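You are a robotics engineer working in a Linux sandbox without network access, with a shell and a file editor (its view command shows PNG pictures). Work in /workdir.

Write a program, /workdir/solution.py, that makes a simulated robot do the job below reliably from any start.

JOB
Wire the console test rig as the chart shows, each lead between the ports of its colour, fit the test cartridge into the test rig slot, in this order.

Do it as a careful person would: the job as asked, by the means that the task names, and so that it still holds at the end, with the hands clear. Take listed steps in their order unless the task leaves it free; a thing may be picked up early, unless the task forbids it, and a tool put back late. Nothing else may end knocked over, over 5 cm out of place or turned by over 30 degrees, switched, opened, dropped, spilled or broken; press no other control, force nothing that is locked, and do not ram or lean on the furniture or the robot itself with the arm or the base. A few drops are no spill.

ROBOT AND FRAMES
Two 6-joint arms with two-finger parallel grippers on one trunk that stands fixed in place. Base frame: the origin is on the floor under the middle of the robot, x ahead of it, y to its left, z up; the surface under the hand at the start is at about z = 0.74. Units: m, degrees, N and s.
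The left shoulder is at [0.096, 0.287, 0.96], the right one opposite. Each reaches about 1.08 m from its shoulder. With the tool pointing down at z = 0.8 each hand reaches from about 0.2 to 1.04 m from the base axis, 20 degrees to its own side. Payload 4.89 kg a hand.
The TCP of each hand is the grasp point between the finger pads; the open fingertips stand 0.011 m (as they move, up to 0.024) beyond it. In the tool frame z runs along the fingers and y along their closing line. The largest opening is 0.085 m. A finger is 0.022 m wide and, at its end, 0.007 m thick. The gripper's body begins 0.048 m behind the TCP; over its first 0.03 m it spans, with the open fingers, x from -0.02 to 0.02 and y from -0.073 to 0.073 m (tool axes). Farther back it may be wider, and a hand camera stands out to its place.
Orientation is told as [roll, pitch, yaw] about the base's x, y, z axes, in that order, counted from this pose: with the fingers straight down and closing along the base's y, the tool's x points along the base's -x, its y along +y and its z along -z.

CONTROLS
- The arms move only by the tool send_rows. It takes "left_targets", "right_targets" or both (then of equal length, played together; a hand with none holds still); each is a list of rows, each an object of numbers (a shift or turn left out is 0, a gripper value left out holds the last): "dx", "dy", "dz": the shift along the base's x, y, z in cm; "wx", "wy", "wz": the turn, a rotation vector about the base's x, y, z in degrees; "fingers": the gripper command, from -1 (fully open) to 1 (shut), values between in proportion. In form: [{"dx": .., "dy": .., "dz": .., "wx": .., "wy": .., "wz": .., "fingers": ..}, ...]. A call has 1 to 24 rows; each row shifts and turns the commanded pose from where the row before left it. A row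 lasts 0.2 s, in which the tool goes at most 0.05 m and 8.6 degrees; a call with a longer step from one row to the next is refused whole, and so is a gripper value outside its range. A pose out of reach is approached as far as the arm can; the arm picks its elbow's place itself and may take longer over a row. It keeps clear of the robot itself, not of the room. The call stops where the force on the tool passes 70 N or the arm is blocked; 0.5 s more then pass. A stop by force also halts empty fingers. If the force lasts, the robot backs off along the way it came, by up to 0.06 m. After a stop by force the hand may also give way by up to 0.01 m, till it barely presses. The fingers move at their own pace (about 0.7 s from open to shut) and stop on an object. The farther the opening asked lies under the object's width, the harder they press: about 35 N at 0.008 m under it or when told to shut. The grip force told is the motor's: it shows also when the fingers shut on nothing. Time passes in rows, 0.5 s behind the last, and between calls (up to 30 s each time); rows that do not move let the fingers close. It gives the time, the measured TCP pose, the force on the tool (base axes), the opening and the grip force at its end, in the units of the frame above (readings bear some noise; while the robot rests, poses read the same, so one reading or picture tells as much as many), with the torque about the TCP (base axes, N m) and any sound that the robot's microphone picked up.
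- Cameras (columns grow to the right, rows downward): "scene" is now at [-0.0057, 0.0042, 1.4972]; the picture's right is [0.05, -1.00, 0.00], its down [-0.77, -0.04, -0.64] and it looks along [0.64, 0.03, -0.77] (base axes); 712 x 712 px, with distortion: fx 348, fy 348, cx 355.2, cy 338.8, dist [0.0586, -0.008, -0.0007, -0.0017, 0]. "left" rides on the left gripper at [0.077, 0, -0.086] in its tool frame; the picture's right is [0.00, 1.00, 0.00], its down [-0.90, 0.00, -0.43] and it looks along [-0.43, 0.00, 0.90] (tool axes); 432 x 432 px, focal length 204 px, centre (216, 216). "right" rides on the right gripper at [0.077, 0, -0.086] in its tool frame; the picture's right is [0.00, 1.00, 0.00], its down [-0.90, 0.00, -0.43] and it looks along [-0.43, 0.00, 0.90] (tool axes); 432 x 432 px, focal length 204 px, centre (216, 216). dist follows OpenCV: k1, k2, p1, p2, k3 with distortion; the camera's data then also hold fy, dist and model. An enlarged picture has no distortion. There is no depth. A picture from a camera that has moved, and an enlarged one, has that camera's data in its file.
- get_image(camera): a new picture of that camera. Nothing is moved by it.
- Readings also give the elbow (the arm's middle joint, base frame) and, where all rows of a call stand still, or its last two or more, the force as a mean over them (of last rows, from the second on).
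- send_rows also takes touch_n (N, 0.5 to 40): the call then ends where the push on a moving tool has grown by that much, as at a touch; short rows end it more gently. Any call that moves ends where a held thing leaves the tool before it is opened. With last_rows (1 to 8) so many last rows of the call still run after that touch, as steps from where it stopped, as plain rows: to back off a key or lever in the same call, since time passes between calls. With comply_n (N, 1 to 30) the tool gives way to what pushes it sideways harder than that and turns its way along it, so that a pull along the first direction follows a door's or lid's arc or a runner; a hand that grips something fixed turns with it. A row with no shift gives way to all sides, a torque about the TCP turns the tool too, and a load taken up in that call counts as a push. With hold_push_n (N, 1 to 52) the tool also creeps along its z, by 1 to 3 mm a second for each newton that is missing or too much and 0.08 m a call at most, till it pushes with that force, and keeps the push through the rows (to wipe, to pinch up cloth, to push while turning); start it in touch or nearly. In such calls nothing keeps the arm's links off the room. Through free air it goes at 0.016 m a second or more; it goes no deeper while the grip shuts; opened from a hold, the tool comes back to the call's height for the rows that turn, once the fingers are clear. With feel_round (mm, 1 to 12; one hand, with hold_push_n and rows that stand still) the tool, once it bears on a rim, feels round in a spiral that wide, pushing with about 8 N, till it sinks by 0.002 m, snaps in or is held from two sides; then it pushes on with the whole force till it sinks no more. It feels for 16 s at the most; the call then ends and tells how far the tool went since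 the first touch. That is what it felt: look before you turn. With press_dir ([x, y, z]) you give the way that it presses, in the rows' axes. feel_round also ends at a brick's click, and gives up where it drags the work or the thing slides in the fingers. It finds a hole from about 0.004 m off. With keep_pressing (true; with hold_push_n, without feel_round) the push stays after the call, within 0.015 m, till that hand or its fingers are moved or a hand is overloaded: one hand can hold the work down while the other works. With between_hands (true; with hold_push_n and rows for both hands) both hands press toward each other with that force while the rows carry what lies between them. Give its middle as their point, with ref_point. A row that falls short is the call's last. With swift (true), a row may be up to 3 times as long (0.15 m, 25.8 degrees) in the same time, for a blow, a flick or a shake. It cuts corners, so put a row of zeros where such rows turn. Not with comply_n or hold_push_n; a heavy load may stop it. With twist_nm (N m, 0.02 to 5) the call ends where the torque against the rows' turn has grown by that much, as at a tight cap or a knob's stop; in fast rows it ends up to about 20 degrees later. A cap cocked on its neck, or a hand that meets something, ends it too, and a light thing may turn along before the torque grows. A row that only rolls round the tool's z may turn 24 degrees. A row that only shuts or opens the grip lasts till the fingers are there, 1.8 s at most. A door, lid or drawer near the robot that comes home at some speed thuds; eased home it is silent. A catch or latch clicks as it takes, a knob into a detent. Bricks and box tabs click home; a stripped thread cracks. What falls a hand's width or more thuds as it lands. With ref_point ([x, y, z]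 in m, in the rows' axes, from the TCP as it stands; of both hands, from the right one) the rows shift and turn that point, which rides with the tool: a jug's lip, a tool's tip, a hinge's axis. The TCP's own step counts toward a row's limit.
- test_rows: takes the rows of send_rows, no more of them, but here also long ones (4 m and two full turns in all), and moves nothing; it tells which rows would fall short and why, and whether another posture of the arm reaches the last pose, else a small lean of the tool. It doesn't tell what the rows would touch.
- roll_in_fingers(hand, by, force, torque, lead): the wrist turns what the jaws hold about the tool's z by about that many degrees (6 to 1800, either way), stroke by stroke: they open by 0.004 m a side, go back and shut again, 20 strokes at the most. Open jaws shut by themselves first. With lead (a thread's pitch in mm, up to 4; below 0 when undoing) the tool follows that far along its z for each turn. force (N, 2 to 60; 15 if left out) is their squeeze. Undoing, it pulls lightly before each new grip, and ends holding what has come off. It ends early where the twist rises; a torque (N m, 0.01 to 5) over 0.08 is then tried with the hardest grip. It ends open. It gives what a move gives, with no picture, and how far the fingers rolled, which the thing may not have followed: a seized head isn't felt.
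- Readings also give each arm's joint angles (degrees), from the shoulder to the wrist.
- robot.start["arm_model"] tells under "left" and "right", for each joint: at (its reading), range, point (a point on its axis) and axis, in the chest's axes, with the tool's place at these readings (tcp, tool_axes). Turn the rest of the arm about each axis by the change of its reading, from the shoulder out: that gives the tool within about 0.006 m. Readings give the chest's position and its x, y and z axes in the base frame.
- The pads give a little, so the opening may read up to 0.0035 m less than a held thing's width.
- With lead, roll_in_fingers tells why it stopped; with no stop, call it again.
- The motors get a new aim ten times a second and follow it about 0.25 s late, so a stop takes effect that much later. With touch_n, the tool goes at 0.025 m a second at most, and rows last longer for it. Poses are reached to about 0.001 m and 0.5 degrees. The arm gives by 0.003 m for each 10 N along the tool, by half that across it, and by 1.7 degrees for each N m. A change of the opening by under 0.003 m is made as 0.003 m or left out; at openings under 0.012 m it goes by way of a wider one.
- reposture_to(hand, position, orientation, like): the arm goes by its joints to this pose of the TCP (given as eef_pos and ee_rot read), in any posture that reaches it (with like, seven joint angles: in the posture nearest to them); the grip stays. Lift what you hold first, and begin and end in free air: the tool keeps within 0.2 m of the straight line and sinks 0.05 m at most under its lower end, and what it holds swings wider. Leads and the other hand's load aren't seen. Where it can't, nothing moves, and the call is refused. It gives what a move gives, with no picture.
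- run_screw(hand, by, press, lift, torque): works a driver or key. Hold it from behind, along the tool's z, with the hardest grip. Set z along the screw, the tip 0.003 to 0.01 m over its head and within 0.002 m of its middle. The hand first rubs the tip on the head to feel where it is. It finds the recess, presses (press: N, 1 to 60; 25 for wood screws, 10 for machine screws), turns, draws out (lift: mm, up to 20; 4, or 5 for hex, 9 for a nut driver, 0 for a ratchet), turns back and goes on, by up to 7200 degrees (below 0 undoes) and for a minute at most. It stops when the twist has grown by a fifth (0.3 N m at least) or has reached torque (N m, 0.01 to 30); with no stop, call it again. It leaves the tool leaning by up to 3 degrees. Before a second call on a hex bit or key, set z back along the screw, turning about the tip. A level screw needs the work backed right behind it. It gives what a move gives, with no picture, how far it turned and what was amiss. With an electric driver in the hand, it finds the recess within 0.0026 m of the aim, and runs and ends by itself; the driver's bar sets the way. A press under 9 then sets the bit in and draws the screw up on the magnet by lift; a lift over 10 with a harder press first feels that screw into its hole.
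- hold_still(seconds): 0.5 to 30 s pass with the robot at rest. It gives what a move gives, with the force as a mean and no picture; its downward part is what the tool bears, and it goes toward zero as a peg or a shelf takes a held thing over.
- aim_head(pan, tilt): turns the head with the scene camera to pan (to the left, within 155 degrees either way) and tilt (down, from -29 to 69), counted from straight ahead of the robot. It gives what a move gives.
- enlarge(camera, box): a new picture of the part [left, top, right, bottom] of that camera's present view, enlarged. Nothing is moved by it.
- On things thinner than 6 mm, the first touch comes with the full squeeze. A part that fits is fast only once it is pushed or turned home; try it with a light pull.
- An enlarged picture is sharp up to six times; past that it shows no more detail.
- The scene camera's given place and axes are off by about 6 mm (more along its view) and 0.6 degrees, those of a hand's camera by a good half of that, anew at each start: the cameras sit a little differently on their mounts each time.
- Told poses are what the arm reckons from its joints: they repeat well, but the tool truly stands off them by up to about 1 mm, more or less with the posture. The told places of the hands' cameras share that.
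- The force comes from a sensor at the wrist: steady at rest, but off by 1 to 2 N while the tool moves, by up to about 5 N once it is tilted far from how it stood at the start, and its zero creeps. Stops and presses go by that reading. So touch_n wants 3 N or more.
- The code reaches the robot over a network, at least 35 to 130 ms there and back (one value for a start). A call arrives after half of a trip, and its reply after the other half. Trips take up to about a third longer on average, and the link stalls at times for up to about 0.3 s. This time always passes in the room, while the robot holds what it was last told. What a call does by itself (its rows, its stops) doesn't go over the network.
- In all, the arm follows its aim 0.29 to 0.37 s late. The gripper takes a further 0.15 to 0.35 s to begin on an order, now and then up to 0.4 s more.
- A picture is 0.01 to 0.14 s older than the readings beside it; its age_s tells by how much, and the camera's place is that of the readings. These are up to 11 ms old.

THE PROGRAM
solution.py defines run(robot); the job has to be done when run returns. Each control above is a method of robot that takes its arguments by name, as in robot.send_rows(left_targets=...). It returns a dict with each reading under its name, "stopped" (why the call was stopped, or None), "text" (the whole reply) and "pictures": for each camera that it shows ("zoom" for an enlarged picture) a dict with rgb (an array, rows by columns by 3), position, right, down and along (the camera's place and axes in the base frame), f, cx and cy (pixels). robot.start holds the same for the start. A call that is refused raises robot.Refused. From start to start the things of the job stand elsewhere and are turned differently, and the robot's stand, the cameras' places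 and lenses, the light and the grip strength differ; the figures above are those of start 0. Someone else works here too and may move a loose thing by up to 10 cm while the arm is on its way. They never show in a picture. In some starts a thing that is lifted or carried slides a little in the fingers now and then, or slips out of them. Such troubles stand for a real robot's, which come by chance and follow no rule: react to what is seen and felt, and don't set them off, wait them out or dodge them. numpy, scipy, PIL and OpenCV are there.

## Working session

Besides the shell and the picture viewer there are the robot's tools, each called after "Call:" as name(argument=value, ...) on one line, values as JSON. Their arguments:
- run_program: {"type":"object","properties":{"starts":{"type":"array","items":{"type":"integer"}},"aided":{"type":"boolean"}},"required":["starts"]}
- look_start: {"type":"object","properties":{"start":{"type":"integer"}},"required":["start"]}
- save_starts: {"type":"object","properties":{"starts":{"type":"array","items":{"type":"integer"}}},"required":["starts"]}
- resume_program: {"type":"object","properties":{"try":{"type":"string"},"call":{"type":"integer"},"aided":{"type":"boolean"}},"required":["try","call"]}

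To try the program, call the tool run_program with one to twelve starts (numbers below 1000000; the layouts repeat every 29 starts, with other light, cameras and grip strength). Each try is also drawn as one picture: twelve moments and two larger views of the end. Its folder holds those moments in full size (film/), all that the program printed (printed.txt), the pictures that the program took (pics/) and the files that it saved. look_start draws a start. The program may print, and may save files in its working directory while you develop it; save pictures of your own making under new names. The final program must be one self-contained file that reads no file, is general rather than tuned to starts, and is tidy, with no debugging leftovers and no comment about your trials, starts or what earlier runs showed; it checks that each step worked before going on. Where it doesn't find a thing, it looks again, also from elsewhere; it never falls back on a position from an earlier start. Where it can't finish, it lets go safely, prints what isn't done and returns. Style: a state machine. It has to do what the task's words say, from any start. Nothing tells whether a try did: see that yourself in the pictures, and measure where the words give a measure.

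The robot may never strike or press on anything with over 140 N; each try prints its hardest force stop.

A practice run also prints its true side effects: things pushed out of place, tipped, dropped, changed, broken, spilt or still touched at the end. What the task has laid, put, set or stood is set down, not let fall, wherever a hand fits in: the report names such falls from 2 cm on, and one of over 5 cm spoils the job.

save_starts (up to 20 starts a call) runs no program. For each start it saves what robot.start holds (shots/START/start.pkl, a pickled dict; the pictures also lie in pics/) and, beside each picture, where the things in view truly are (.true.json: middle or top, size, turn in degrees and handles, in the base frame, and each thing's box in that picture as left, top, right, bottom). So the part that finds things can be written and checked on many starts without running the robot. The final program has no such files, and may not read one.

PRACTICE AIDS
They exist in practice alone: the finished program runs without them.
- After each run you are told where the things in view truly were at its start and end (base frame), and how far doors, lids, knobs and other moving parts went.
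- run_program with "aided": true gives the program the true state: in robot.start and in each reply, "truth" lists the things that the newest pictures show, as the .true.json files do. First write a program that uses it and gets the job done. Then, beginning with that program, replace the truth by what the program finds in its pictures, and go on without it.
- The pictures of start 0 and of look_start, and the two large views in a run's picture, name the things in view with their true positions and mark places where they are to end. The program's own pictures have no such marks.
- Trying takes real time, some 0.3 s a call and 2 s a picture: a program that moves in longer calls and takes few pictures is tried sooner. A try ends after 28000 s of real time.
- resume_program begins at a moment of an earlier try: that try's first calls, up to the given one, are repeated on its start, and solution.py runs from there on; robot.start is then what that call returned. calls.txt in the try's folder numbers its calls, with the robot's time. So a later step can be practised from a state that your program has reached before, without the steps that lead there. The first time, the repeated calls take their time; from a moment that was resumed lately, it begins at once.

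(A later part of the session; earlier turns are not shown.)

View /workdir/tmp/a.png

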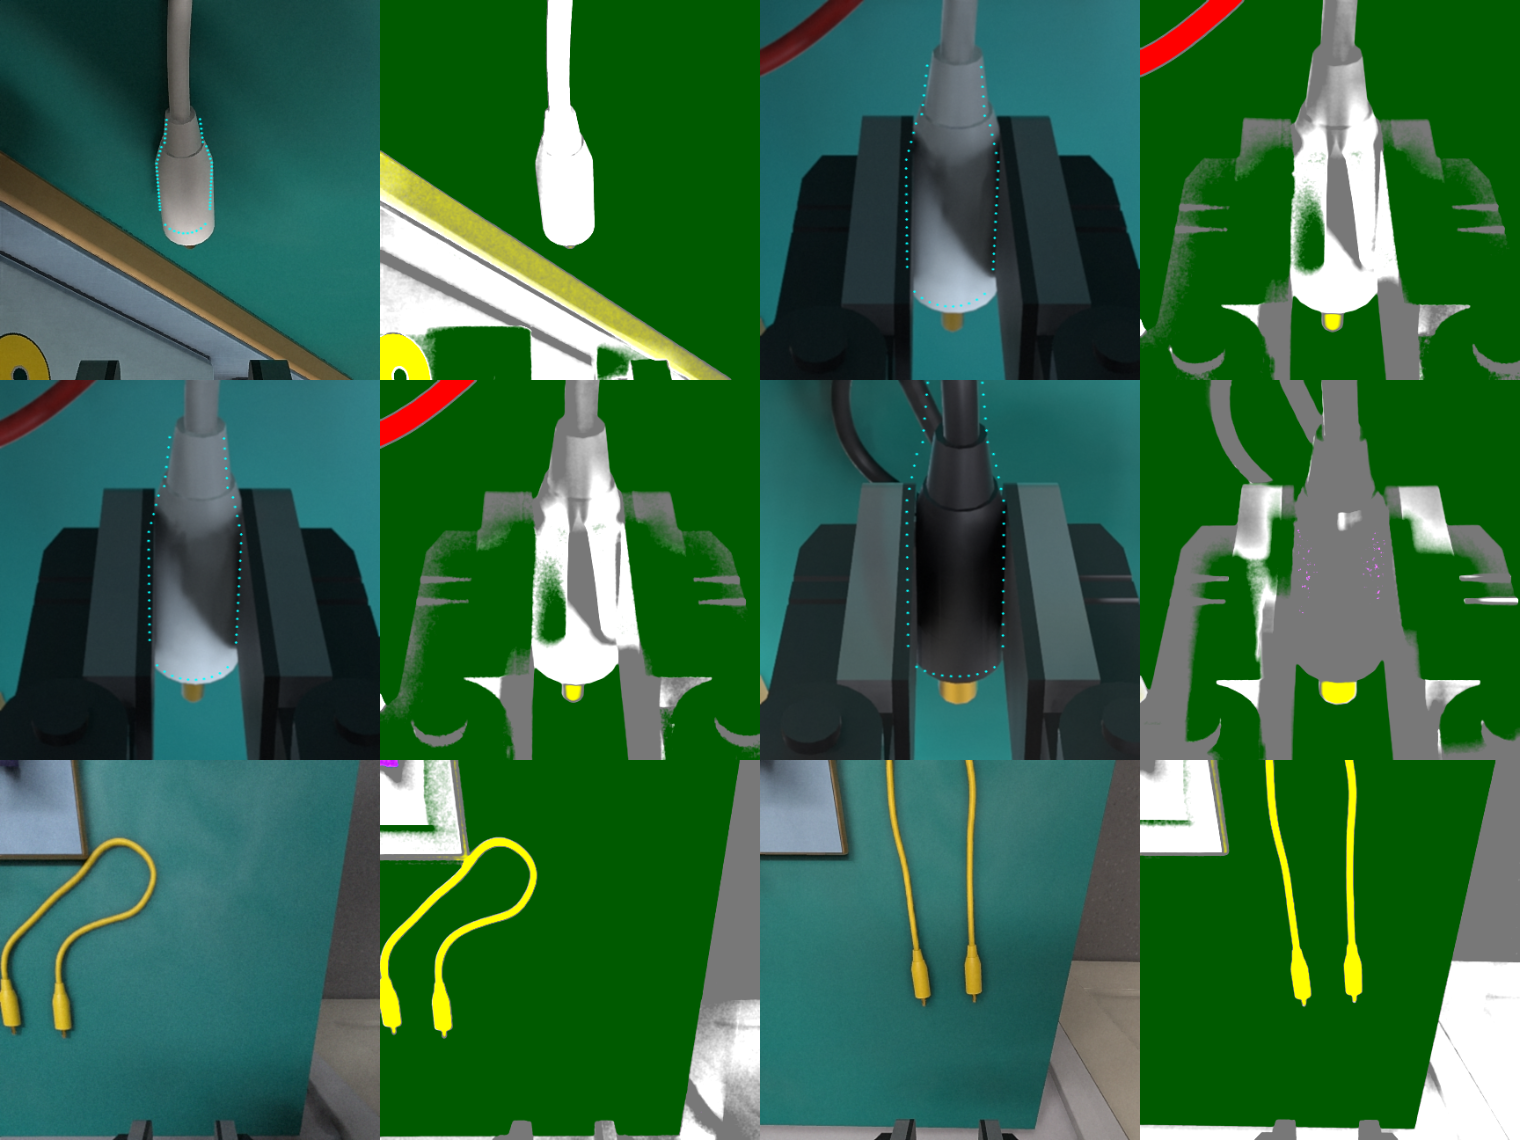

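```bash
cd /workdir && ls && ls dev && wc -l dev/p*.py && cat dev/build.sh
```

```text
__pycache__
dev
dev_015
pics
runs
shots
solution.py
start0
tmp
base.py
base2.py
build.sh
colstat.py
e1.py
e2.py
e3.py
e4.py
e5.py
e6.py
ed.py
mont.py
p1_head.py
p2_colour.py
p3_rig.py
p4_plug.py
p4_z_cartridge.py
p5_hand.py
p5_z_grasp.py
p6_job.py
prog.py
rec.py
sum1.py
sum2.py
t1.py
t10.py
t11.py
t12.py
t13.py
t14.py
t2.py
t3.py
t4.py
t5.py
t6.py
t7.py
t8.py
t9.py
tail.py
util.py
x1.py
x2.py
x3.py
x4.py
x5.py
  179 dev/p1_head.py
   44 dev/p2_colour.py
   93 dev/p3_rig.py
  227 dev/p4_plug.py
   74 dev/p4_z_cartridge.py
  234 dev/p5_hand.py
   85 dev/p5_z_grasp.py
  630 dev/p6_job.py
   21 dev/prog.py
 1587 total
#!/bin/bash
# build.sh [final | extra tail files]
cd /workdir
if [ "$1" = final ]; then cat dev/p[0-9]*_*.py | grep -v '^ *LOG(' > solution.py
else cat dev/p[0-9]*_*.py dev/tail.py "$@" > solution.py; fi
python3 -m py_compile solution.py && wc -l solution.py
```

```bash
cd /workdir && cat dev/p6_job.py
```

```text
# ------------------------------------------------------------------ the job

LANE_X = -0.080            # leads are carried and laid along this strip in front of the rig
HANG_Z = 1.100             # a lead that is held this high hangs clear of the bench
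OVERHANG = 0.080           # it hangs down this far behind the front of a plug that is held level
HOVER_Z = 0.815            # a plug that is held this high passes over the seated ones
LANDING = 0.235            # a laid lead's free plug ends about this far from the seated one
MAX_TURNS = 14             # how often the work on one lead, or on the cartridge, may be taken up
FREE_SPOT = point(0.040, 0.520, BENCH_Z)       # beside the rig, and clear once the leads are wired


@dataclass
class Lead:
    """What is known of one lead."""
    colour: str
    seated: list           # the ports (their y) in which its plugs sit
    layings: list          # the ways (first port and trail) in which it has been laid
    place: np.ndarray = None
    turns: int = 0
    has_waited: bool = False

    @property
    def least_pitch(self):
        """The gripper has to lean back farther from the monitor, which is tall."""
        return 15.0 if self.colour == "blue" else 5.0

    @property
    def free_ports(self):
        return [y for y in PORTS[self.colour] if y not in self.seated]


class Job:
    """The state machine. Each state is a method that does one step and returns the next state."""

    def __init__(self, robot):
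        self.robot = robot
        self.hands = Hand(robot, "left"), Hand(robot, "right")
        self.leads = [Lead(colour, [], []) for colour in ("blue", "red", "white", "yellow", "black")]
        self.scene_frame = Frame()
        self.hand = None           # the hand at work; the other one is parked
        self.lead = None           # the lead at work
        self.plug = None           # its plug that is to be taken
        self.footing = None        # where the fingers can stand to take it
        self.hold = None           # how it sits in the fingers
        self.port = None           # the y of the port that it goes to
        self.trail = None          # the side of that port (1: left) on which the rest of the lead lies
        self.pushes = 0            # how often it has been pushed in vain
        self.redone = []           # the ports whose plugs looked loose and were put in anew
        self.cartridge_place = np.mean(STORED_CARTRIDGE, axis=0)
        self.cartridge = None      # its pose as last seen
        self.grasp = None          # how it sits in the fingers
        self.cartridge_turns = 0
        self.surveys = 0
        self.trouble = None

    def run(self):
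        state = self.survey
        while state:
            LOG('state', state.__name__, self)
            try:
                state = state()
            except self.robot.Refused as refusal:
                state = None if state == self.give_up else self.fail(f"a call was refused ({refusal})")

    def fail(self, trouble):
        self.trouble = trouble
        return self.give_up

    def use(self, hand):
        """Make a hand the one at work (or none), with the other one out of the way."""
        if self.hand and self.hand is not hand:
            self.hand.park()
        self.hand = hand

    def hand_for(self, *poses):
        """A hand that reaches the poses, if possible the one at work, else the nearer one."""
        able = [hand for hand in self.hands if all(map(hand.reaches, poses))]
        if self.hand in able:
            return self.hand
        return min(able or self.hands, key=lambda hand: hand.bearing(poses[0])[1])

    # ---- finding the rig

    def scene_view(self, place, size):
        """An enlarged view of the head's camera round a place. Both hands should be parked."""
        whole = View(self.robot.get_image(camera="scene")["pictures"]["scene"], self.scene_frame)
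        middle = np.clip(whole.project(place), size / 2, len(whole.rgb) - size / 2)
        box = [float(v) for v in np.r_[middle - size / 2, middle + size / 2]]
        return View(self.robot.enlarge(camera="scene", box=box)["pictures"]["zoom"], self.scene_frame)

    def survey(self):
        """Find the rig roughly with the head's camera."""
        self.surveys += 1
        if self.surveys > 4:
            return self.fail("the rig was not found")
        for hand in self.hands:
            hand.park()
        self.hand, self.scene_frame = None, Frame()
        for attempt, (pan, x, size) in enumerate(((0, 0.68, 320), (0, 0.68, 240), (15, 0.6, 400), (-15, 0.8, 400))):
            if attempt:
                self.robot.aim_head(pan=pan, tilt=48)
            frame = find_rig(self.scene_view(point(x, x * np.tan(np.radians(pan)), PORT_Z), size))
            if frame:
                self.scene_frame = frame
                return self.calibrate
        return self.survey

    def calibrate(self):
        """With each hand, measure the rig's place and the camera's mount from views of the ports."""
        for hand in self.hands:
            self.use(hand)
            hand.set_frame(self.scene_frame)
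            for distance, pitch in ((0.26, 25), (0.32, 20), (0.24, 35)):
                hand.travel(hand.viewpoint(port_at(0.015), distance, 0.0, pitch), opening=MAX_OPENING)
                frame = find_rig(hand.look(port_at(0.015), 300))
                if frame:
                    break
            else:
                return self.survey
            hand.set_frame(hand.frame.then(frame))
            sightings = []
            for y, yaw, pitch in ((0.0, 0, 45), (0.1, -35, 30), (0.1, 35, 30), (-0.05, 0, 20)):
                middle = port_at(y * hand.side + 0.02)
                hand.move(hand.viewpoint(middle, 0.22, yaw * hand.side, pitch).shifted(-0.02 * X))
                view = hand.look(middle, 240)
                found = [(port, find_port(view, port)) for ports in PORTS.values() for port in ports]
                sightings += [(view.picture, port, pixel) for port, pixel in found if pixel is not None]
            if len(sightings) < 6:
                return self.survey
            frame, mount, misses = adjust(hand.frame, sightings)
            LOG('calib', hand.name, frame, mount, misses)
            if np.median(misses) > 0.0008:
                return self.survey
            hand.set_frame(frame)
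            hand.mount = mount
            hand.grip(WIDE_OPENING)
        self.spot_leads()
        return self.choose_lead

    def spot_leads(self):
        """Note roughly where the leads' loose plugs lie, with the head's camera."""
        self.use(None)
        places = [point(0.0, y, BENCH_Z) for y in (0.5, 0.0, -0.5)]
        plans = [Plan(self.scene_view(place, 220), place, half=360) for place in places]
        for lead in self.leads:
            plugs = [plug for plan in plans for plug in plan.plugs(lead.colour)] if lead.free_ports else []
            if plugs:
                lead.place = max(plugs, key=lambda plug: plug.score).front
            LOG('spot', lead.colour, lead.place)

    # ---- taking a plug

    def choose_lead(self):
        """Take up the first lead that is not yet wired."""
        self.lead = next((lead for lead in self.leads if lead.free_ports), None)
        if not self.lead:
            return self.check_wiring
        self.lead.turns += 1
        if self.lead.turns > MAX_TURNS:
            return self.fail(f"the {self.lead.colour} lead could not be plugged in")
        return self.find_plug

    def search_places(self):
        """Places at which to look for the lead's loose plugs, the likeliest first."""
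        if self.lead.place is not None:
            yield self.lead.place
        self.spot_leads()
        if self.lead.place is not None:
            yield self.lead.place
        if not self.lead.seated:
            for side in (1, -1):
                for x, y in ((0.22, 0.50), (0.02, 0.56), (-0.18, 0.54), (LANE_X, 0.30), (LANE_X, 0.08)):
                    yield point(x, y * side, LYING_Z)

    def find_plug(self):
        """Look down on the lead and choose the plug to take and the port for it."""
        lead = self.lead
        for place in self.search_places():
            middle = point(place[0] - (0.02 if lead.seated else 0.07), place[1], BENCH_Z)
            self.use(self.hand_for(Pose(middle + 0.15 * Z), *self.port_poses()))
            self.hand.travel(self.hand.viewpoint(middle, 0.23 if lead.seated else 0.28), opening=WIDE_OPENING)
            plan = Plan(self.hand.look(middle + 0.02 * X, 230), middle)
            plugs = [plug for plug in plan.plugs(lead.colour) if plug.score > SURE]
            LOG('found', plugs, plan)
            if plugs:
                break
        else:
            return self.lay_anew() if lead.seated else self.fail(f"the {lead.colour} lead was not found")
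        lead.place = plugs[0].front
        plugs = [plug for plug in plugs if self.hold_for(plug)]
        self.plug = max(plugs, key=lambda plug: self.ease(plug, plan), default=None)
        self.footing = self.plug and plan.footing(self.plug)
        if lead.seated:
            return self.take_plug if self.footing or (self.plug and len(lead.layings) > 2) else self.lay_anew()
        on_top = plan.lead_across(lead.colour)
        if (on_top or not self.footing) and not lead.has_waited and self.let_go_first(on_top, plan):
            return self.choose_lead
        return self.take_plug if self.plug else self.fail(f"no {lead.colour} plug is in reach")

    def lay_anew(self):
        """The lead's free plug can't be taken where it is: the seated one has to come out."""
        self.port = self.lead.seated[0]
        return self.unplug

    def port_poses(self):
        """Poses that the hand needs to put the lead's second plug in; none for the first."""
        if not self.lead.seated:
            return []
        y = self.lead.free_ports[0]
        return [Hold.usual(15.0).pose(port_at(y)), Pose(point(LANE_X, y, HOVER_Z), 80.0, 10.0)]

    def let_go_first(self, on_top, plan):
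        """Put the lead behind the loose lead that is in its way. False if there is none."""
        others = [lead for lead in self.leads if lead is not self.lead and not lead.seated]
        near = np.linalg.norm(plan.places - self.lead.place, axis=-1) < 0.04
        for other in others:
            if other.colour == on_top or (not on_top and plan.pieces(other.colour)[near].sum() > 100):
                self.leads.remove(other)
                self.leads.insert(self.leads.index(self.lead), other)
                self.lead.has_waited = True
                return True
        return False

    def hold_for(self, plug):
        """The most upright hold with which the hand can take a plug, or None."""
        for pitch in np.arange(self.lead.least_pitch + max(plug.pitch, 0.0), 41.0, 5.0):
            pose = self.grasp_pose(plug, Hold.usual(pitch))
            if all(self.hand.reaches(pose.shifted(z * Z)) for z in (0.0, 0.05)) and pose.clearance() > 0.003:
                return Hold.usual(pitch)
        return None

    def grasp_pose(self, plug, hold):
        return self.hand.within_wrist_range(hold.pose(point(*plug.front[:2], LYING_Z), plug.yaw))

    def ease(self, plug, plan):
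        """Plugs with room beside them are the easier to take, then those nearer the rig's middle."""
        back, opening = plan.footing(plug) or (0.06, 0.0)
        return (opening - back) / 2 - 0.0003 * self.hold_for(plug).level - 0.01 * abs(plug.front[1])

    def take_plug(self):
        """Look at the plug from close by, stand the fingers on the bench beside it and grip it.

        Where something lies too near, they come down farther back and slide forward.
        """
        hand, colour = self.hand, self.lead.colour
        hand.travel(self.grasp_pose(self.plug, self.hold_for(self.plug)).shifted(0.05 * Z))
        close = hand.look(self.plug.at(-0.012), 110)
        flat, _, _ = fit_plug(self.plug, colour, close, (0.003, 0.002, 4.0))
        fits = fit_ends(flat, colour, close, resting=True), flat
        plug = next((fit for fit in fits if is_borne_out(fit, colour, close) and self.hold_for(fit)), None)
        LOG('close', self.plug, plug or flat, plug is not None, plug is not flat, close)
        if not plug:
            return self.choose_lead
        pose = self.grasp_pose(plug, self.hold_for(plug))
        back, opening = self.footing or (0.0, 0.017)
        behind = -back * turn(plug.yaw)[:, 0]
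        if pose.shifted(behind).clearance() < 0.003:
            back, opening, behind = 0.0, 0.017, 0.0
        hand.move(pose.shifted(behind + 0.014 * Z), speed=0.12, opening=opening)
        hand.settle()
        hand.move(pose.shifted(behind + 0.008 * Z), pose.shifted(behind - 0.004 * Z), speed=0.015, touch_n=4)
        if back:
            pose = pose.at_least(hand.actual.position[2])
            hand.move(pose.shifted(behind + 0.0005 * Z))
            hand.grip(0.018)
            hand.move(pose.shifted(0.0005 * Z), speed=0.015, touch_n=10)
        hand.grip(0.0)
        self.hold = Hold.of(plug, hand.actual)
        self.hold.front[1] = 0.0
        self.pushes = 0
        LOG('gripped', plug, (back, opening), hand.actual.position - pose.position, hand.width, self.hold)
        if not self.holds_plug():
            return self.put_down
        return self.raise_plug if self.lead.seated else self.lay_lead

    def raise_plug(self):
        """Lift the second plug of a lead over the seated ones."""
        self.port = self.lead.free_ports[0]
        self.trail = np.sign(self.lead.seated[0] - self.port)
        self.hand.shift((HOVER_Z + 0.015 - self.hold.plug(self.hand.pose).front[2]) * Z, speed=0.12)
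        return self.check_hold

    def holds_plug(self):
        return 0.009 < self.hand.width < 0.0145

    def put_down(self):
        """Set down on the bench whatever the fingers hold, and let go."""
        hand = self.hand
        if hand.width > 0.002:
            pose = hand.pose
            if pose.position[2] > BOARD_Z + FINGERTIP:
                y = self.lead.seated[0] - 0.2 * self.trail if self.lead.seated else pose.position[1]
                pose = self.hold.pose(point(LANE_X, y, LYING_Z), -60 * self.trail)
                hand.move(pose.at_least(hand.pose.position[2]), pose.shifted(0.02 * Z), speed=0.12)
                hand.move(pose.shifted(0.005 * Z), pose.shifted(-0.003 * Z), speed=0.012, touch_n=4)
            self.lead.place = pose.position
        hand.grip(WIDE_OPENING)
        hand.shift(0.06 * Z, speed=0.1)
        self.hold = None
        return self.choose_lead

    # ---- laying a lead

    def choose_port(self):
        """Choose the first plug's port, and the side on which the free plug lands clear of wired leads."""
        wired = [PORTS[lead.colour] for lead in self.leads if not lead.free_ports]

        def cost(choice):
            port, trail = choice
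            landing = port + trail * LANDING
            room = min([max(landing - left, right - landing) for left, right in wired] + [0.045])
< truncated lines 313-316 >
...              and self.hand.reaches(self.hanging(LANE_X, landing)))
            LOG('choice', choice, room, reached)
            return (-max(room, 0.0) + 0.01 * has_to_cross - 0.005 * trail + (not reached)
                    + 0.006 * self.lead.layings.count(choice))

        self.port, self.trail = min(product(self.lead.free_ports, (1, -1)), key=cost)
        self.lead.layings.append((self.port, self.trail))

    def hanging(self, x, y, z=HANG_Z):
        """A pose in which the held plug is at y and z, and the rest of its lead hangs down at x."""
        for nose_up in np.arange(0.0, 60.0 - self.hold.level, 5.0):
            pose = self.hold.pose(point(x + OVERHANG * np.cos(np.radians(nose_up)) ** 2, y, z), 0.0, nose_up)
            if self.hand.reaches(pose):
                break
        return pose

    def lay_lead(self):
        """Lift the lead clear, carry it round the board and draw its free end along the lane."""
        hand = self.hand
        self.choose_port()
        x, y, _ = self.hold.plug(hand.pose).at(-0.1)
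        if x > BOARD[0][0] - 0.1 and abs(y) > BOARD[1][1] - 0.1:
            y = np.sign(y) * max(abs(y), BOARD[1][1] + 0.06)
        hand.move(hand.pose.shifted(0.05 * Z), self.hanging(x, y), speed=0.16, smoothing=5)
        lane = LANE_X - (0.025, 0.045, 0.01)[(len(self.lead.layings) - 1) % 3]
        laying = [self.hanging(lane, self.port + self.trail * beside, z)
                  for beside, z in ((0.31, HANG_Z), (0.30, 1.02), (0.21, 0.98), (0.12, 0.91))]
        if self.holds_plug():
            hand.move(self.hanging(lane, y), laying[0], smoothing=5)
        if not self.holds_plug():
            return self.recover
        self.lead.place = point(LANE_X - 0.02, self.port + LANDING * self.trail, LYING_Z)
        LOG('hang', self)
        hand.move(*laying[1:], speed=0.1, smoothing=3)
        return self.check_hold

    def recover(self):
        """The plug has left the fingers: look for it where it fell."""
        if not self.lead.seated:
            self.lead.place = point(*self.hand.pose.position[:2], LYING_Z) - 0.04 * X
        self.hand.move(self.hand.pose.at_least(TRAVEL_Z), opening=WIDE_OPENING)
        self.hold = None
        return self.choose_lead

    # ---- putting a plug in

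    def check_hold(self):
        """Point the plug along the lane, where the bench is behind it, and see how it sits."""
        hand, colour = self.hand, self.lead.colour
        place = point(LANE_X, self.port + 0.03 * self.trail, HOVER_Z)
        pitch = np.clip(self.hold.level - 15.0, 10.0, 25.0)
        hand.move(pose_with(self.hold.front, place, -80.0 * self.trail, pitch), speed=0.12)
        if not self.holds_plug():
            return self.recover
        guess = self.hold.plug(hand.actual)
        view = hand.look(guess.at(-0.015), 80)
        fits = fit_ends(guess, colour, view), fit_plug(guess, colour, view, (0.003, 0.001, 1.0))[0]
        plug = next((fit for fit in fits if is_borne_out(fit, colour, view, least_sides=0.0)), None)
        LOG('inhand', guess, plug or guess, plug is not None, plug is fits[0], view, self)
        if plug:
            self.hold = Hold.of(plug, hand.actual)
        elif self.lead.turns < MAX_TURNS / 2:
            return self.put_down
        stands_out = self.hold.pose(port_at(self.port)).clearance() > 0.001
        return self.sight_port if stands_out else self.put_down

    def sight_port(self):
        """See the port from close by, for the rig may have shifted."""
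        hand, port = self.hand, port_at(self.port)
        for side in (self.trail, -self.trail):
            hand.move(pose_with(self.hold.front, point(-0.045, self.port + 0.06 * side, HOVER_Z), 0.0, 20.0), speed=0.12)
            view = hand.look(port, 90)
            pixel = find_port(view, self.port)
            LOG('port', None if pixel is None else view.at_height(pixel, PORT_Z) - port)
            if pixel is not None:
                hand.set_frame(hand.frame.then(Frame(view.at_height(pixel, PORT_Z) - port)))
                return self.push_plug
        self.put_down()
        return self.choose_lead if self.sight_slot() else self.survey

    def push_plug(self):
        """Push the plug home: straight at first, and after a miss by feel. Then try it with a light pull."""
        hand = self.hand
        port, pin = port_at(self.port), PIN_LENGTH[self.lead.colour]
        nose_up = (1.0, 4.0, 8.0)[self.pushes]
        tip = self.hold.front + pin * tool_axes(0.0, self.hold.level)[0]

        def tip_at(x):
            return pose_with(tip, port + x * X, 0.0, self.hold.level + nose_up)

        before = tip_at(-0.012)
        hand.move(before.shifted((HOVER_Z - PORT_Z) * Z), before, speed=0.08)
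        hand.settle()
        hand.move(tip_at(-0.003), speed=0.03)
        if not self.holds_plug():
            return self.recover
        hand.sounds = ""
        if self.pushes:
            hand.feel_in(X, 24)
        else:
            hand.move(tip_at(pin + 0.012), speed=0.008, touch_n=22)
        LOG('pushed', hand.sounds, self.hold.plug(hand.actual).front - port, hand.read('force'), self)
        if hand.is_fast(-X):
            return self.release_plug
        hand.shift(-(pin + 0.012) * X, speed=0.03)
        hand.shift((HOVER_Z - PORT_Z) * Z, speed=0.08)
        self.pushes += 1
        return self.check_hold if self.pushes < 3 else self.put_down

    def release_plug(self):
        self.hand.grip(WIDE_OPENING)
        self.hand.shift(0.05 * Z - 0.01 * X, speed=0.08)
        self.lead.seated.append(self.port)
        self.hold = None
        return self.choose_lead

    def unplug(self):
        """Draw the plug out of its port, to put it in anew."""
        lead = self.lead
        self.hold, self.pushes = Hold.usual(lead.least_pitch), 0
        pose = self.hold.pose(port_at(self.port))
        self.use(self.hand_for(pose))
        hand = self.hand
        hand.travel(pose.shifted(0.03 * Z), opening=WIDE_OPENING)
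        hand.move(pose, touch_n=5)
        hand.grip(0.0)
        lead.seated.remove(self.port)
        if not self.holds_plug():
            return self.recover
        hand.shift(-(PIN_LENGTH[lead.colour] + 0.02) * X, speed=0.02)
        return self.raise_plug if lead.seated else self.lay_lead

    def check_wiring(self):
        """Look down on the plugs, and put in anew any that stands out farther than its neighbours."""
        for middle in sorted((0.25, 0.10, -0.07, -0.23), key=lambda y: -y * self.hand.side):
            place = port_at(middle) - 0.03 * X
            self.use(self.hand_for(Pose(port_at(middle) + 0.18 * Z)))
            self.hand.travel(self.hand.viewpoint(place, 0.26))
            view = self.hand.look(place, 140)
            plugs = [(lead, y, gap_at_port(y, lead.colour, view))
                     for lead in self.leads for y in lead.seated if abs(y - middle) < 0.07]
            least = np.clip(min(gap for _, _, gap in plugs), 0.0, 0.005)
            LOG('wiring', view, middle, [gap for _, _, gap in plugs])
            for lead, y, gap in plugs:
                if gap > least + 0.004 and self.redone.count(y) < 2:
                    self.lead, self.port, lead.place = lead, y, point(LANE_X, y, LYING_Z)
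                    self.redone.append(y)
                    return self.unplug
        return self.find_cartridge

    # ---- the cartridge

    def sight_slot(self):
        """Measure the rig's place anew by the slot, seen from above. False if that was not found."""
        hand = self.hand
        for distance in (0.22, 0.28):
            hand.travel(hand.viewpoint(SLOT, distance))
            frame = find_slot(hand.look(SLOT, 130))
            LOG('slot', frame and (frame.to_base(SLOT) - SLOT, frame.yaw))
            if frame:
                hand.set_frame(hand.frame.then(frame))
                return True
        return False

    def cartridge_places(self):
        """Places at which to look for the cartridge, the likeliest first."""
        yield self.cartridge_place
        self.use(None)
        view = self.scene_view(point(0.0, 0.25, PORT_Z), 300)
        pixels = cartridge_pixels(view)
        if pixels is not None:
            yield view.at_height(pixels.mean(axis=0), PORT_Z)
        for x, y in ((0.08, 0.50), (0.12, 0.28), (0.12, 0.05), (-0.10, 0.10), (-0.10, 0.40)):
            yield point(x, y, PORT_Z)

    def find_cartridge(self):
        """Look at the cartridge from above and from its sides, till its pose and its label are seen."""
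        self.cartridge_turns += 1
        if self.cartridge_turns > MAX_TURNS:
            return self.fail("the cartridge could not be fitted")
        hand = self.hands[0]
        self.use(hand)
        self.sight_slot()
        for place in self.cartridge_places():
            self.use(hand)
            hand.travel(hand.viewpoint(place, 0.28), opening=MAX_OPENING)
            view = hand.look(place, 260)
            pixels = cartridge_pixels(view)
            if pixels is not None:
                break
        else:
            return self.find_cartridge if self.cartridge_turns < 3 else self.fail("the cartridge was not found")
        place = view.at_height(pixels.mean(axis=0), 0.81)
        views, self.cartridge = [], None
        for yaw, pitch in ((0, 0), (90, 35), (0, 35), (-90, 35), (-150, 30), (150, 30)):
            pose = hand.viewpoint(place, 0.22, yaw, pitch)
            if not hand.reaches(pose) or pose.clearance(WIRED_RIG, MAX_OPENING) < 0.02:
                continue
            hand.travel(pose)
            view = hand.look(place, 170)
            if cartridge_pixels(view) is not None:
                views.append(view)
                self.cartridge = fit_cartridge(views) if len(views) > 1 else None
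            if self.cartridge:
                place = self.cartridge.middle
                if self.cartridge.label_seen:
                    break
        self.cartridge_place = place
        LOG('cartridge', self.cartridge)
        return self.take_cartridge if self.cartridge else self.find_cartridge

    def standing_pose(self, grasp):
        """A pose in which the hand can stand the cartridge on the free spot, or None."""
        for yaw in (0, -45, 45, -90, 90, -135, 135):
            pose = grasp.standing(FREE_SPOT, yaw)
            poses = pose, pose.backed_off(0.05), pose.at_least(TRAVEL_Z)
            if all(map(self.hand.reaches, poses)) and pose.clearance(WIRED_RIG, grasp.opening) > 0.006:
                return pose
        return None

    def take_cartridge(self):
        """Grip the cartridge by its top if it stands upright; else so that it can be turned."""
        hand = self.hand
        grasp = next(filter(self.standing_pose, grasps(self.cartridge, hand)), None)
        LOG('grasp', grasp)
        if not grasp:
            return self.fail("the fingers can't get at the cartridge")
        hand.travel(grasp.pose.backed_off(0.05), opening=grasp.opening)
        if not self.cartridge.shows_in(hand.look(self.cartridge.middle, 200)):
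            return self.find_cartridge
        hand.settle()
        if not hand.move(grasp.pose, touch_n=4):
            hand.move(hand.pose.backed_off(0.002))
        hand.grip(0.0)
        self.grasp = grasp
        short = (grasp.pose.position - hand.actual.position) @ grasp.pose.axes[:, 2]
        LOG('taken', hand.width, short)
        if not self.holds_cartridge() or short > 0.008:
            return self.release_cartridge(self.find_cartridge)
        grasp.foot = (grasp.pose.carries(grasp.foot) - hand.actual.position) @ hand.actual.axes * (1, 0, 1)
        return self.stand_cartridge if grasp.slot_yaw is None else self.push_cartridge

    def holds_cartridge(self):
        return abs(self.hand.width - self.grasp.width) < 0.004

    def release_cartridge(self, next_state):
        """Open the fingers and draw them clear, then go on with the given state."""
        hand = self.hand
        hand.grip(self.grasp.opening)
        hand.move(hand.pose.backed_off(0.05), speed=0.06)
        self.cartridge_place = hand.pose.carries(0.09 * Z)
        self.cartridge_place[2] = PORT_Z
        self.grasp = None
        return next_state

    def stand_cartridge(self):
        """Stand the cartridge on the bench beside the rig, to take it anew from there."""
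        hand, pose = self.hand, self.standing_pose(self.grasp)
        hand.travel(pose.shifted(0.025 * Z), speed=0.1)
        if self.holds_cartridge():
            hand.move(pose.shifted(-0.008 * Z), speed=0.01, touch_n=4)
        return self.release_cartridge(self.find_cartridge)

    def push_cartridge(self):
        """Carry the cartridge to the slot and push it home: straight at first, and after a miss by feel."""
        hand, grasp = self.hand, self.grasp
        over = hand.within_wrist_range(grasp.standing(SLOT + 0.02 * Z, grasp.slot_yaw))
        lifted = hand.pose.shifted(0.02 * Z).at_least(over.position[2])
        hand.move(lifted, Pose(lifted.position, over.yaw), over, speed=0.1)
        if not self.holds_cartridge():
            return self.release_cartridge(self.find_cartridge)
        hand.settle()
        hand.move(over)
        hand.sounds = ""
        hand.move(over.shifted(-(0.02 + SLOT_DEPTH + 0.009) * Z), speed=0.01, touch_n=24)
        LOG('cpush', hand.sounds, hand.actual.carries(grasp.foot) - SLOT, hand.read('force'))
        if "snap" not in hand.sounds and self.holds_cartridge():
            hand.move(hand.actual.shifted(0.003 * Z), speed=0.02)
            hand.feel_in(-Z, 26)
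            LOG('cfeel', hand.sounds, hand.actual.carries(grasp.foot) - SLOT, hand.read('force'))
        if hand.is_fast(Z):
            return self.release_cartridge(self.check_cartridge)
        hand.move(over, speed=0.03)
        return self.stand_cartridge if self.holds_cartridge() else self.release_cartridge(self.find_cartridge)

    def check_cartridge(self):
        """See from the front that the cartridge stands in the slot and shows its label."""
        fitted = Cartridge(SLOT + (CARTRIDGE_SIZE[2] / 2 - SLOT_DEPTH) * Z, np.eye(3))
        for pitch in (35, 50):
            self.hand.travel(self.hand.viewpoint(fitted.middle, 0.24, 0.0, pitch), opening=MAX_OPENING)
            contrast = fitted.label_contrast(self.hand.look(fitted.middle, 130))
            LOG('label', contrast)
            if contrast > 0.35:
                return self.finish
        return self.find_cartridge

    # ---- the end

    def finish(self):
        self.use(None)
        print("Done: the rig is wired and the cartridge is fitted.")

    def give_up(self):
        """Let go safely, clear the hands away and tell what is left."""
        if self.hold:
            self.put_down()
        if self.grasp:
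            self.stand_cartridge()
        self.use(None)
        left = [f"the {lead.colour} lead" for lead in self.leads if lead.free_ports] + ["the cartridge"]
        print(f"Stopped, as {self.trouble}. Not done: {', '.join(left)}.")


def run(robot):
    Job(robot).run()
```

```bash
cd /workdir && cat dev/p1_head.py dev/p2_colour.py dev/p3_rig.py
```

```text
"""Wire the console test rig, then fit the test cartridge.

The program is a state machine (class Job). It finds the rig by its coloured ports,
calibrates each hand's camera on them, plugs in the five leads one plug at a time,
inspects the wiring and fits the cartridge with its label to the front.

Unless a name says otherwise, places are in the rig frame: x runs into the rig from
the plane of its ports, y along the row of ports to the left, z up from the floor.
Lengths are in metres, angles in degrees, forces in newtons.
"""
from dataclasses import dataclass
from functools import cache, cached_property
from itertools import combinations, product

import cv2
import numpy as np
from scipy.optimize import least_squares, minimize
from scipy.spatial.transform import Rotation

# ------------------------------------------------------------------ the rig and its parts

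BENCH_Z = 0.740
BOARD_Z = 0.754
PORT_Z = 0.784
PORT_RADIUS = 0.0105
# The two ports (left, right) that the chart joins with the lead of each colour.
PORTS = {
    "yellow": (0.1466, -0.0267),
    "white": (0.1016, -0.0717),
    "red": (0.0564, -0.1168),
    "black": (0.2985, 0.2066),
    "blue": (-0.1707, -0.2839),
}
PIN_LENGTH = {"yellow": 0.009, "white": 0.009, "red": 0.009, "black": 0.010, "blue": 0.014}
BODY_LENGTH = {"yellow": 0.0365, "white": 0.0372, "red": 0.0361, "black": 0.0346, "blue": 0.0366}
PLUG_LENGTH = 0.036
PLUG_RADIUS = 0.006
CORD_RADIUS = 0.0021
# A plug's radius (second row) at distances behind its front face (first row).
PLUG_PROFILE = ((0.0, 0.020, 0.027, 0.0271, 0.036), (0.006, 0.006, 0.0045, 0.004, 0.0032))
LYING_Z = BENCH_Z + PLUG_RADIUS
GRIP_BEHIND = 0.016        # the fingers' middle stands this far behind a plug's front face
RIM_POINTS = 10
SLOT = np.array([0.0555, 0.131, 0.830])            # the middle of the slot's mouth
SLOT_DEPTH = 0.014
CARTRIDGE_SIZE = np.array([0.012, 0.070, 0.062])   # its thickness, width and height
# Boxes as (lowest corner, highest corner).
BENCH = ((-1.0, -1.0, 0.0), (1.0, 1.0, BENCH_Z))
BOARD = ((-0.015, -0.431, BENCH_Z), (0.113, 0.435, BOARD_Z))
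SUPPLY = ((0.0, 0.260, BOARD_Z), (0.100, 0.336, 0.820))
CONSOLE = ((0.0, 0.030, BOARD_Z), (0.115, 0.233, 0.816))
SCALER = ((0.0, -0.200, BOARD_Z), (0.115, 0.000, 0.816))
MONITOR = ((0.0, -0.390, BOARD_Z), (0.100, -0.225, 0.888))
COLLAR = ((0.042, 0.089, 0.816), (0.069, 0.173, 0.830))
CHART = ((0.190, -0.210, BENCH_Z), (0.300, 0.210, 1.010))
HOLDER = ((0.009, 0.382, BOARD_Z), (0.051, 0.405, 0.765))
STORED_CARTRIDGE = ((-0.006, 0.386, BOARD_Z), (0.066, 0.401, 0.817))
SEATED_PLUGS = tuple(((-0.055, y - 0.007, 0.765), (0.0, y + 0.007, 0.791)) for ys in PORTS.values() for y in ys)
BARE_RIG = (BOARD, SUPPLY, CONSOLE, SCALER, MONITOR, COLLAR, HOLDER, CHART)
RIG = (*BARE_RIG, STORED_CARTRIDGE)
WIRED_RIG = (*BARE_RIG, *SEATED_PLUGS, BENCH)

# ------------------------------------------------------------------ the robot

MAX_OPENING = 0.085
WIDE_OPENING = 0.024       # at which the fingers pass a plug with room to spare
FINGERTIP = 0.024          # how far the nearly shut fingertips stand beyond the TCP
FINGER_WIDTH = 0.022
FINGER_THICKNESS = 0.007
FINGER_LINK = 0.057        # the fingers swing on links this long, so their tips draw back as they open
# The gripper's body, its camera and the wrist, as boxes in the tool frame.
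TOOL_BODY = (((-0.020, -0.070, -0.095), (0.020, 0.070, -0.045)),
             ((-0.055, -0.045, -0.160), (0.040, 0.045, -0.080)),
             ((0.060, -0.022, -0.120), (0.101, 0.022, -0.082)),
             ((-0.060, -0.060, -0.300), (0.060, 0.060, -0.160)))
ROW_TIME = 0.2
TRAVEL_Z = 0.94            # at this height the gripper passes over the rig
POINTING_DOWN = np.diag([-1.0, 1.0, -1.0])
X, Y, Z = np.eye(3)


# ------------------------------------------------------------------ geometry

def turn(yaw=0.0, pitch=0.0):
    """The rotation that raises the x axis by pitch, then swings it left by yaw."""
    return Rotation.from_euler("yz", [-pitch, yaw], degrees=True).as_matrix()


def tool_axes(yaw, pitch):
    """The axes of a tool whose fingers lean forward from straight down by pitch."""
    return turn(yaw, pitch) @ POINTING_DOWN


def wrap(angle):
    return (angle + 180.0) % 360.0 - 180.0


def unit(vector):
    return vector / np.linalg.norm(vector)


def point(x, y, z):
    return np.array([x, y, z], float)


def port_at(y):
    return point(0.0, y, PORT_Z)


def box_points(box, count=2):
    """A lattice of places that fills a box; its corners if the count is two."""
    return np.stack(np.meshgrid(*np.linspace(*box, count).T), axis=-1).reshape(-1, 3)


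class Frame:
    """Where the rig frame lies in the base frame."""

    def __init__(self, origin=(0.0, 0.0, 0.0), yaw=0.0):
        self.origin, self.yaw, self.axes = np.array(origin, float), yaw, turn(yaw)

    def to_base(self, places):
        return self.origin + places @ self.axes.T

    def to_rig(self, places):
        return (places - self.origin) @ self.axes

    def then(self, other):
        """The frame that lies at `other` within this one."""
        return Frame(self.to_base(other.origin), self.yaw + other.yaw)


class View:
    """An undistorted picture with its camera's place.

    `mount` (shift and rotation vector, in the camera's axes) corrects the told place.
    """

    def __init__(self, picture, frame, mount=np.zeros(6)):
        told = np.column_stack([picture[k] for k in ("right", "down", "along")])
        self.picture = picture
        self.rgb = picture["rgb"]
        self.f = picture["f"]
        self.centre = np.array([picture["cx"], picture["cy"]]) - 0.5
        self.position = frame.to_rig(picture["position"] + told @ mount[:3])
        self.axes = frame.axes.T @ told @ Rotation.from_rotvec(mount[3:]).as_matrix()

    @cached_property
    def colours(self):
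        return colour_maps(self.rgb)

    def project(self, places):
        local = (np.asarray(places) - self.position) @ self.axes
        return self.centre + self.f * local[..., :2] / np.maximum(local[..., 2:], 1e-3)

    def ray(self, pixel):
        return unit(self.axes @ np.append((pixel - self.centre) / self.f, 1.0))

    def at_height(self, pixel, z):
        ray = self.ray(pixel)
        return self.position + ray * (z - self.position[2]) / ray[2]

    def shows(self, places, border=0):
        pixels = self.project(places)
        return np.all((pixels >= border) & (pixels <= len(self.rgb) - 1 - border), axis=-1)

    def sample(self, image, places):
        """The values of `image` (laid out like the picture) at a 2-D grid of places."""
        pixels = self.project(places).astype(np.float32)
        return cv2.remap(image, pixels[..., 0], pixels[..., 1], cv2.INTER_LINEAR)

    def covered_by(self, boxes):
        """A mask of the pixels that the boxes cover."""
        mask = np.zeros(self.rgb.shape[:2], np.uint8)
        for box in boxes:
            pixels = np.clip(self.project(box_points(box)), -1e5, 1e5).round().astype(np.int32)
            cv2.fillConvexPoly(mask, cv2.convexHull(pixels), 1)
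        return mask.astype(bool)



# ------------------------------------------------------------------ colours

def ramp(values, zero, one):
    return np.clip((values - zero) / (one - zero), 0.0, 1.0)


def colour_maps(rgb):
    """How much each pixel is of each colour, from 0 to 1. Gold counts as yellow."""
    red, green, blue = cv2.GaussianBlur(rgb.astype(np.float32), (0, 0), 0.7).transpose(2, 0, 1)
    total = red + green + blue + 10
    greenish, bluish = (green - red) / total, (blue - green) / total
    is_red = ramp(greenish - 0.5 * np.minimum(bluish, 0), -0.10, -0.22)
    is_yellow = ramp(bluish + 0.6 * np.maximum(greenish, 0), -0.09, -0.17)
    is_blue = ramp(bluish, 0.09, 0.17)
    plain = (1 - is_blue) * (1 - is_yellow)

    # The green bench, white and black are told apart by comparison with the bench nearby.
    weight = plain * ramp(greenish, 0.10, 0.16)

    def against_bench(values, usual):
        return values * cv2.blur(weight + 1e-3, (81, 81)) / cv2.blur(weight * values + 1e-3 * usual, (81, 81))

    is_green = ramp(against_bench(greenish, 0.24) + against_bench(green - red, 50.0), 0.75, 1.25)
    is_light = ramp(against_bench(green, 90.0), 0.95, 1.25)
    grey = plain * (1 - is_green) * (1 - is_red)
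    purple = (ramp(bluish - 1.8 * greenish, 0.06, 0.12) * ramp(bluish + greenish, -0.04, 0.02)
              * ramp(greenish, 0.09, 0.05))
    return {"bench": plain * is_green, "grey": grey, "white": grey * is_light, "black": grey * (1 - is_light),
            "red": plain * is_red, "yellow": is_yellow * (1 - is_red),
            "blue": is_blue * ramp(greenish, -0.03, 0.04), "purple": purple}


def disc(diameter):
    return cv2.getStructuringElement(cv2.MORPH_ELLIPSE, (diameter, diameter))


def largest_patch(mask):
    """The (column, row) of each cell in the largest patch of a mask; none if it has only specks."""
    mask = cv2.morphologyEx(mask.astype(np.uint8), cv2.MORPH_OPEN, np.ones((3, 3), np.uint8))
    _, labels, stats, _ = cv2.connectedComponentsWithStats(mask)
    return np.argwhere(labels.T == 1 + np.argmax(np.r_[stats[1:, cv2.CC_STAT_AREA], 0]))


# ------------------------------------------------------------------ finding the rig

def find_rig(view):
    """The rig's frame within the view's frame, from its coloured ports, or None."""
    matches = []
    for colour in ("yellow", "red", "blue"):
        _, _, stats, centres = cv2.connectedComponentsWithStats((view.colours[colour] > 0.5).astype(np.uint8))
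        for (_, _, _, _, area), centre in zip(stats[1:], centres[1:]):
            if view.ray(centre)[2] > -0.1:
                continue
            place = view.at_height(centre, PORT_Z)
            full = np.pi * (view.f * PORT_RADIUS / np.linalg.norm(place - view.position)) ** 2
            if 0.2 * full < area < 2.0 * full:
                matches += [(y, place[:2]) for y in PORTS[colour]]
    ys = np.array([y for y, _ in matches])
    places = np.array([place for _, place in matches])
    best, most = None, 3
    for i, j in combinations(range(len(ys)), 2):
        if abs(ys[i] - ys[j]) < 0.08:
            continue
        row = (places[i] - places[j]) / (ys[i] - ys[j])
        if abs(np.linalg.norm(row) - 1) > 0.08 or row[1] < 0.7:
            continue
        agree = np.linalg.norm(places[i] + np.outer(ys - ys[i], row) - places, axis=1) < 0.008
        if len(set(ys[agree])) > most:
            best, most = agree, len(set(ys[agree]))
    if best is None:
        return None
    row, origin = np.polyfit(ys[best], places[best], 1)
    return Frame((*origin, 0.0), np.degrees(np.arctan2(-row[0], row[1])))


def find_port(view, y):
    """The pixel at the middle of a port, found by its point symmetry, or None."""
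    step, half = 0.00025, 90
    across, up = np.meshgrid(*[np.arange(-half, half + 1) * step] * 2)
    grid = port_at(y) + across[..., None] * Y + up[..., None] * Z
    if not view.shows(port_at(y) + 0.014 * np.array([Y, -Y, Z, -Z])).all():
        return None
    patch = cv2.GaussianBlur(view.sample(view.rgb, grid).astype(np.float32), (0, 0), 1.5)
    disc = np.hypot(*np.mgrid[-48:49, -48:49]) <= 48

    def asymmetry(shift):
        part = cv2.getRectSubPix(patch, disc.shape, (half + shift[0], half + shift[1]))
        spread = part[disc].var(axis=0).sum() + 1.0
        return ((part - part[::-1, ::-1])[disc] ** 2).sum(axis=1).mean() / (2 * spread)

    start = np.array(min(((i, j) for i in range(-32, 33, 4) for j in range(-32, 33, 4)), key=asymmetry), float)
    found = minimize(asymmetry, start, method="Nelder-Mead",
                     options={"xatol": 0.05, "initial_simplex": start + [[0, 0], [2, 0], [0, 2]]})
    if found.fun > 0.12:
        return None
    return view.project(port_at(y) + step * (found.x[0] * Y + found.x[1] * Z))


def adjust(frame, sightings):
    """The rig frame and camera mount that best explain (picture, port y, pixel) sightings.

    Also gives each sighting's miss at the port.
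    """
    def solved(values):
        return frame.then(Frame(values[:3], np.degrees(values[3]))), values[4:]

    def misses(values):
        result = []
        for picture, y, pixel in sightings:
            view = View(picture, *solved(values))
            distance = np.linalg.norm(port_at(y) - view.position)
            result.append((view.project(port_at(y)) - pixel) * distance / view.f)
        return np.array(result)

    spread = np.array([0.05, 0.05, 0.001, 0.05] + [0.003] * 3 + [0.006] * 3)
    fit = least_squares(lambda v: np.r_[misses(v).ravel() / 0.0003, v / spread],
                        np.zeros(10), loss="soft_l1", x_scale=0.001)
    return *solved(fit.x), np.linalg.norm(misses(fit.x), axis=1)



def find_slot(view):
    """The rig's frame within the view's frame, from the slot's dark collar seen from above, or None."""
    step = 0.00025
    back, left = np.arange(-100, 101) * step, np.arange(-240, 241) * step
    plan = view.sample(np.ascontiguousarray(view.rgb[..., 0]), SLOT + left[:, None, None] * Y + back[:, None] * X)
    cells = largest_patch(cv2.threshold(plan, 0, 1, cv2.THRESH_BINARY_INV + cv2.THRESH_OTSU)[1])
    if not len(cells):
        return None
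    corners = cv2.boxPoints(cv2.minAreaRect(cells.astype(np.int32))) * step + (back[0], left[0])
    short, long = sorted(np.diff(corners[:3], axis=0), key=np.linalg.norm)
    LOG('collar', np.linalg.norm([short, long], axis=1))
    if abs(np.linalg.norm([short, long], axis=1) - np.ptp(COLLAR, axis=0)[:2]).max() > 0.0025:
        return None
    yaw = -np.degrees(np.arctan(long[0] / long[1]))
    return Frame(SLOT + np.append(corners.mean(axis=0), 0.0) - turn(yaw) @ SLOT, yaw)
```

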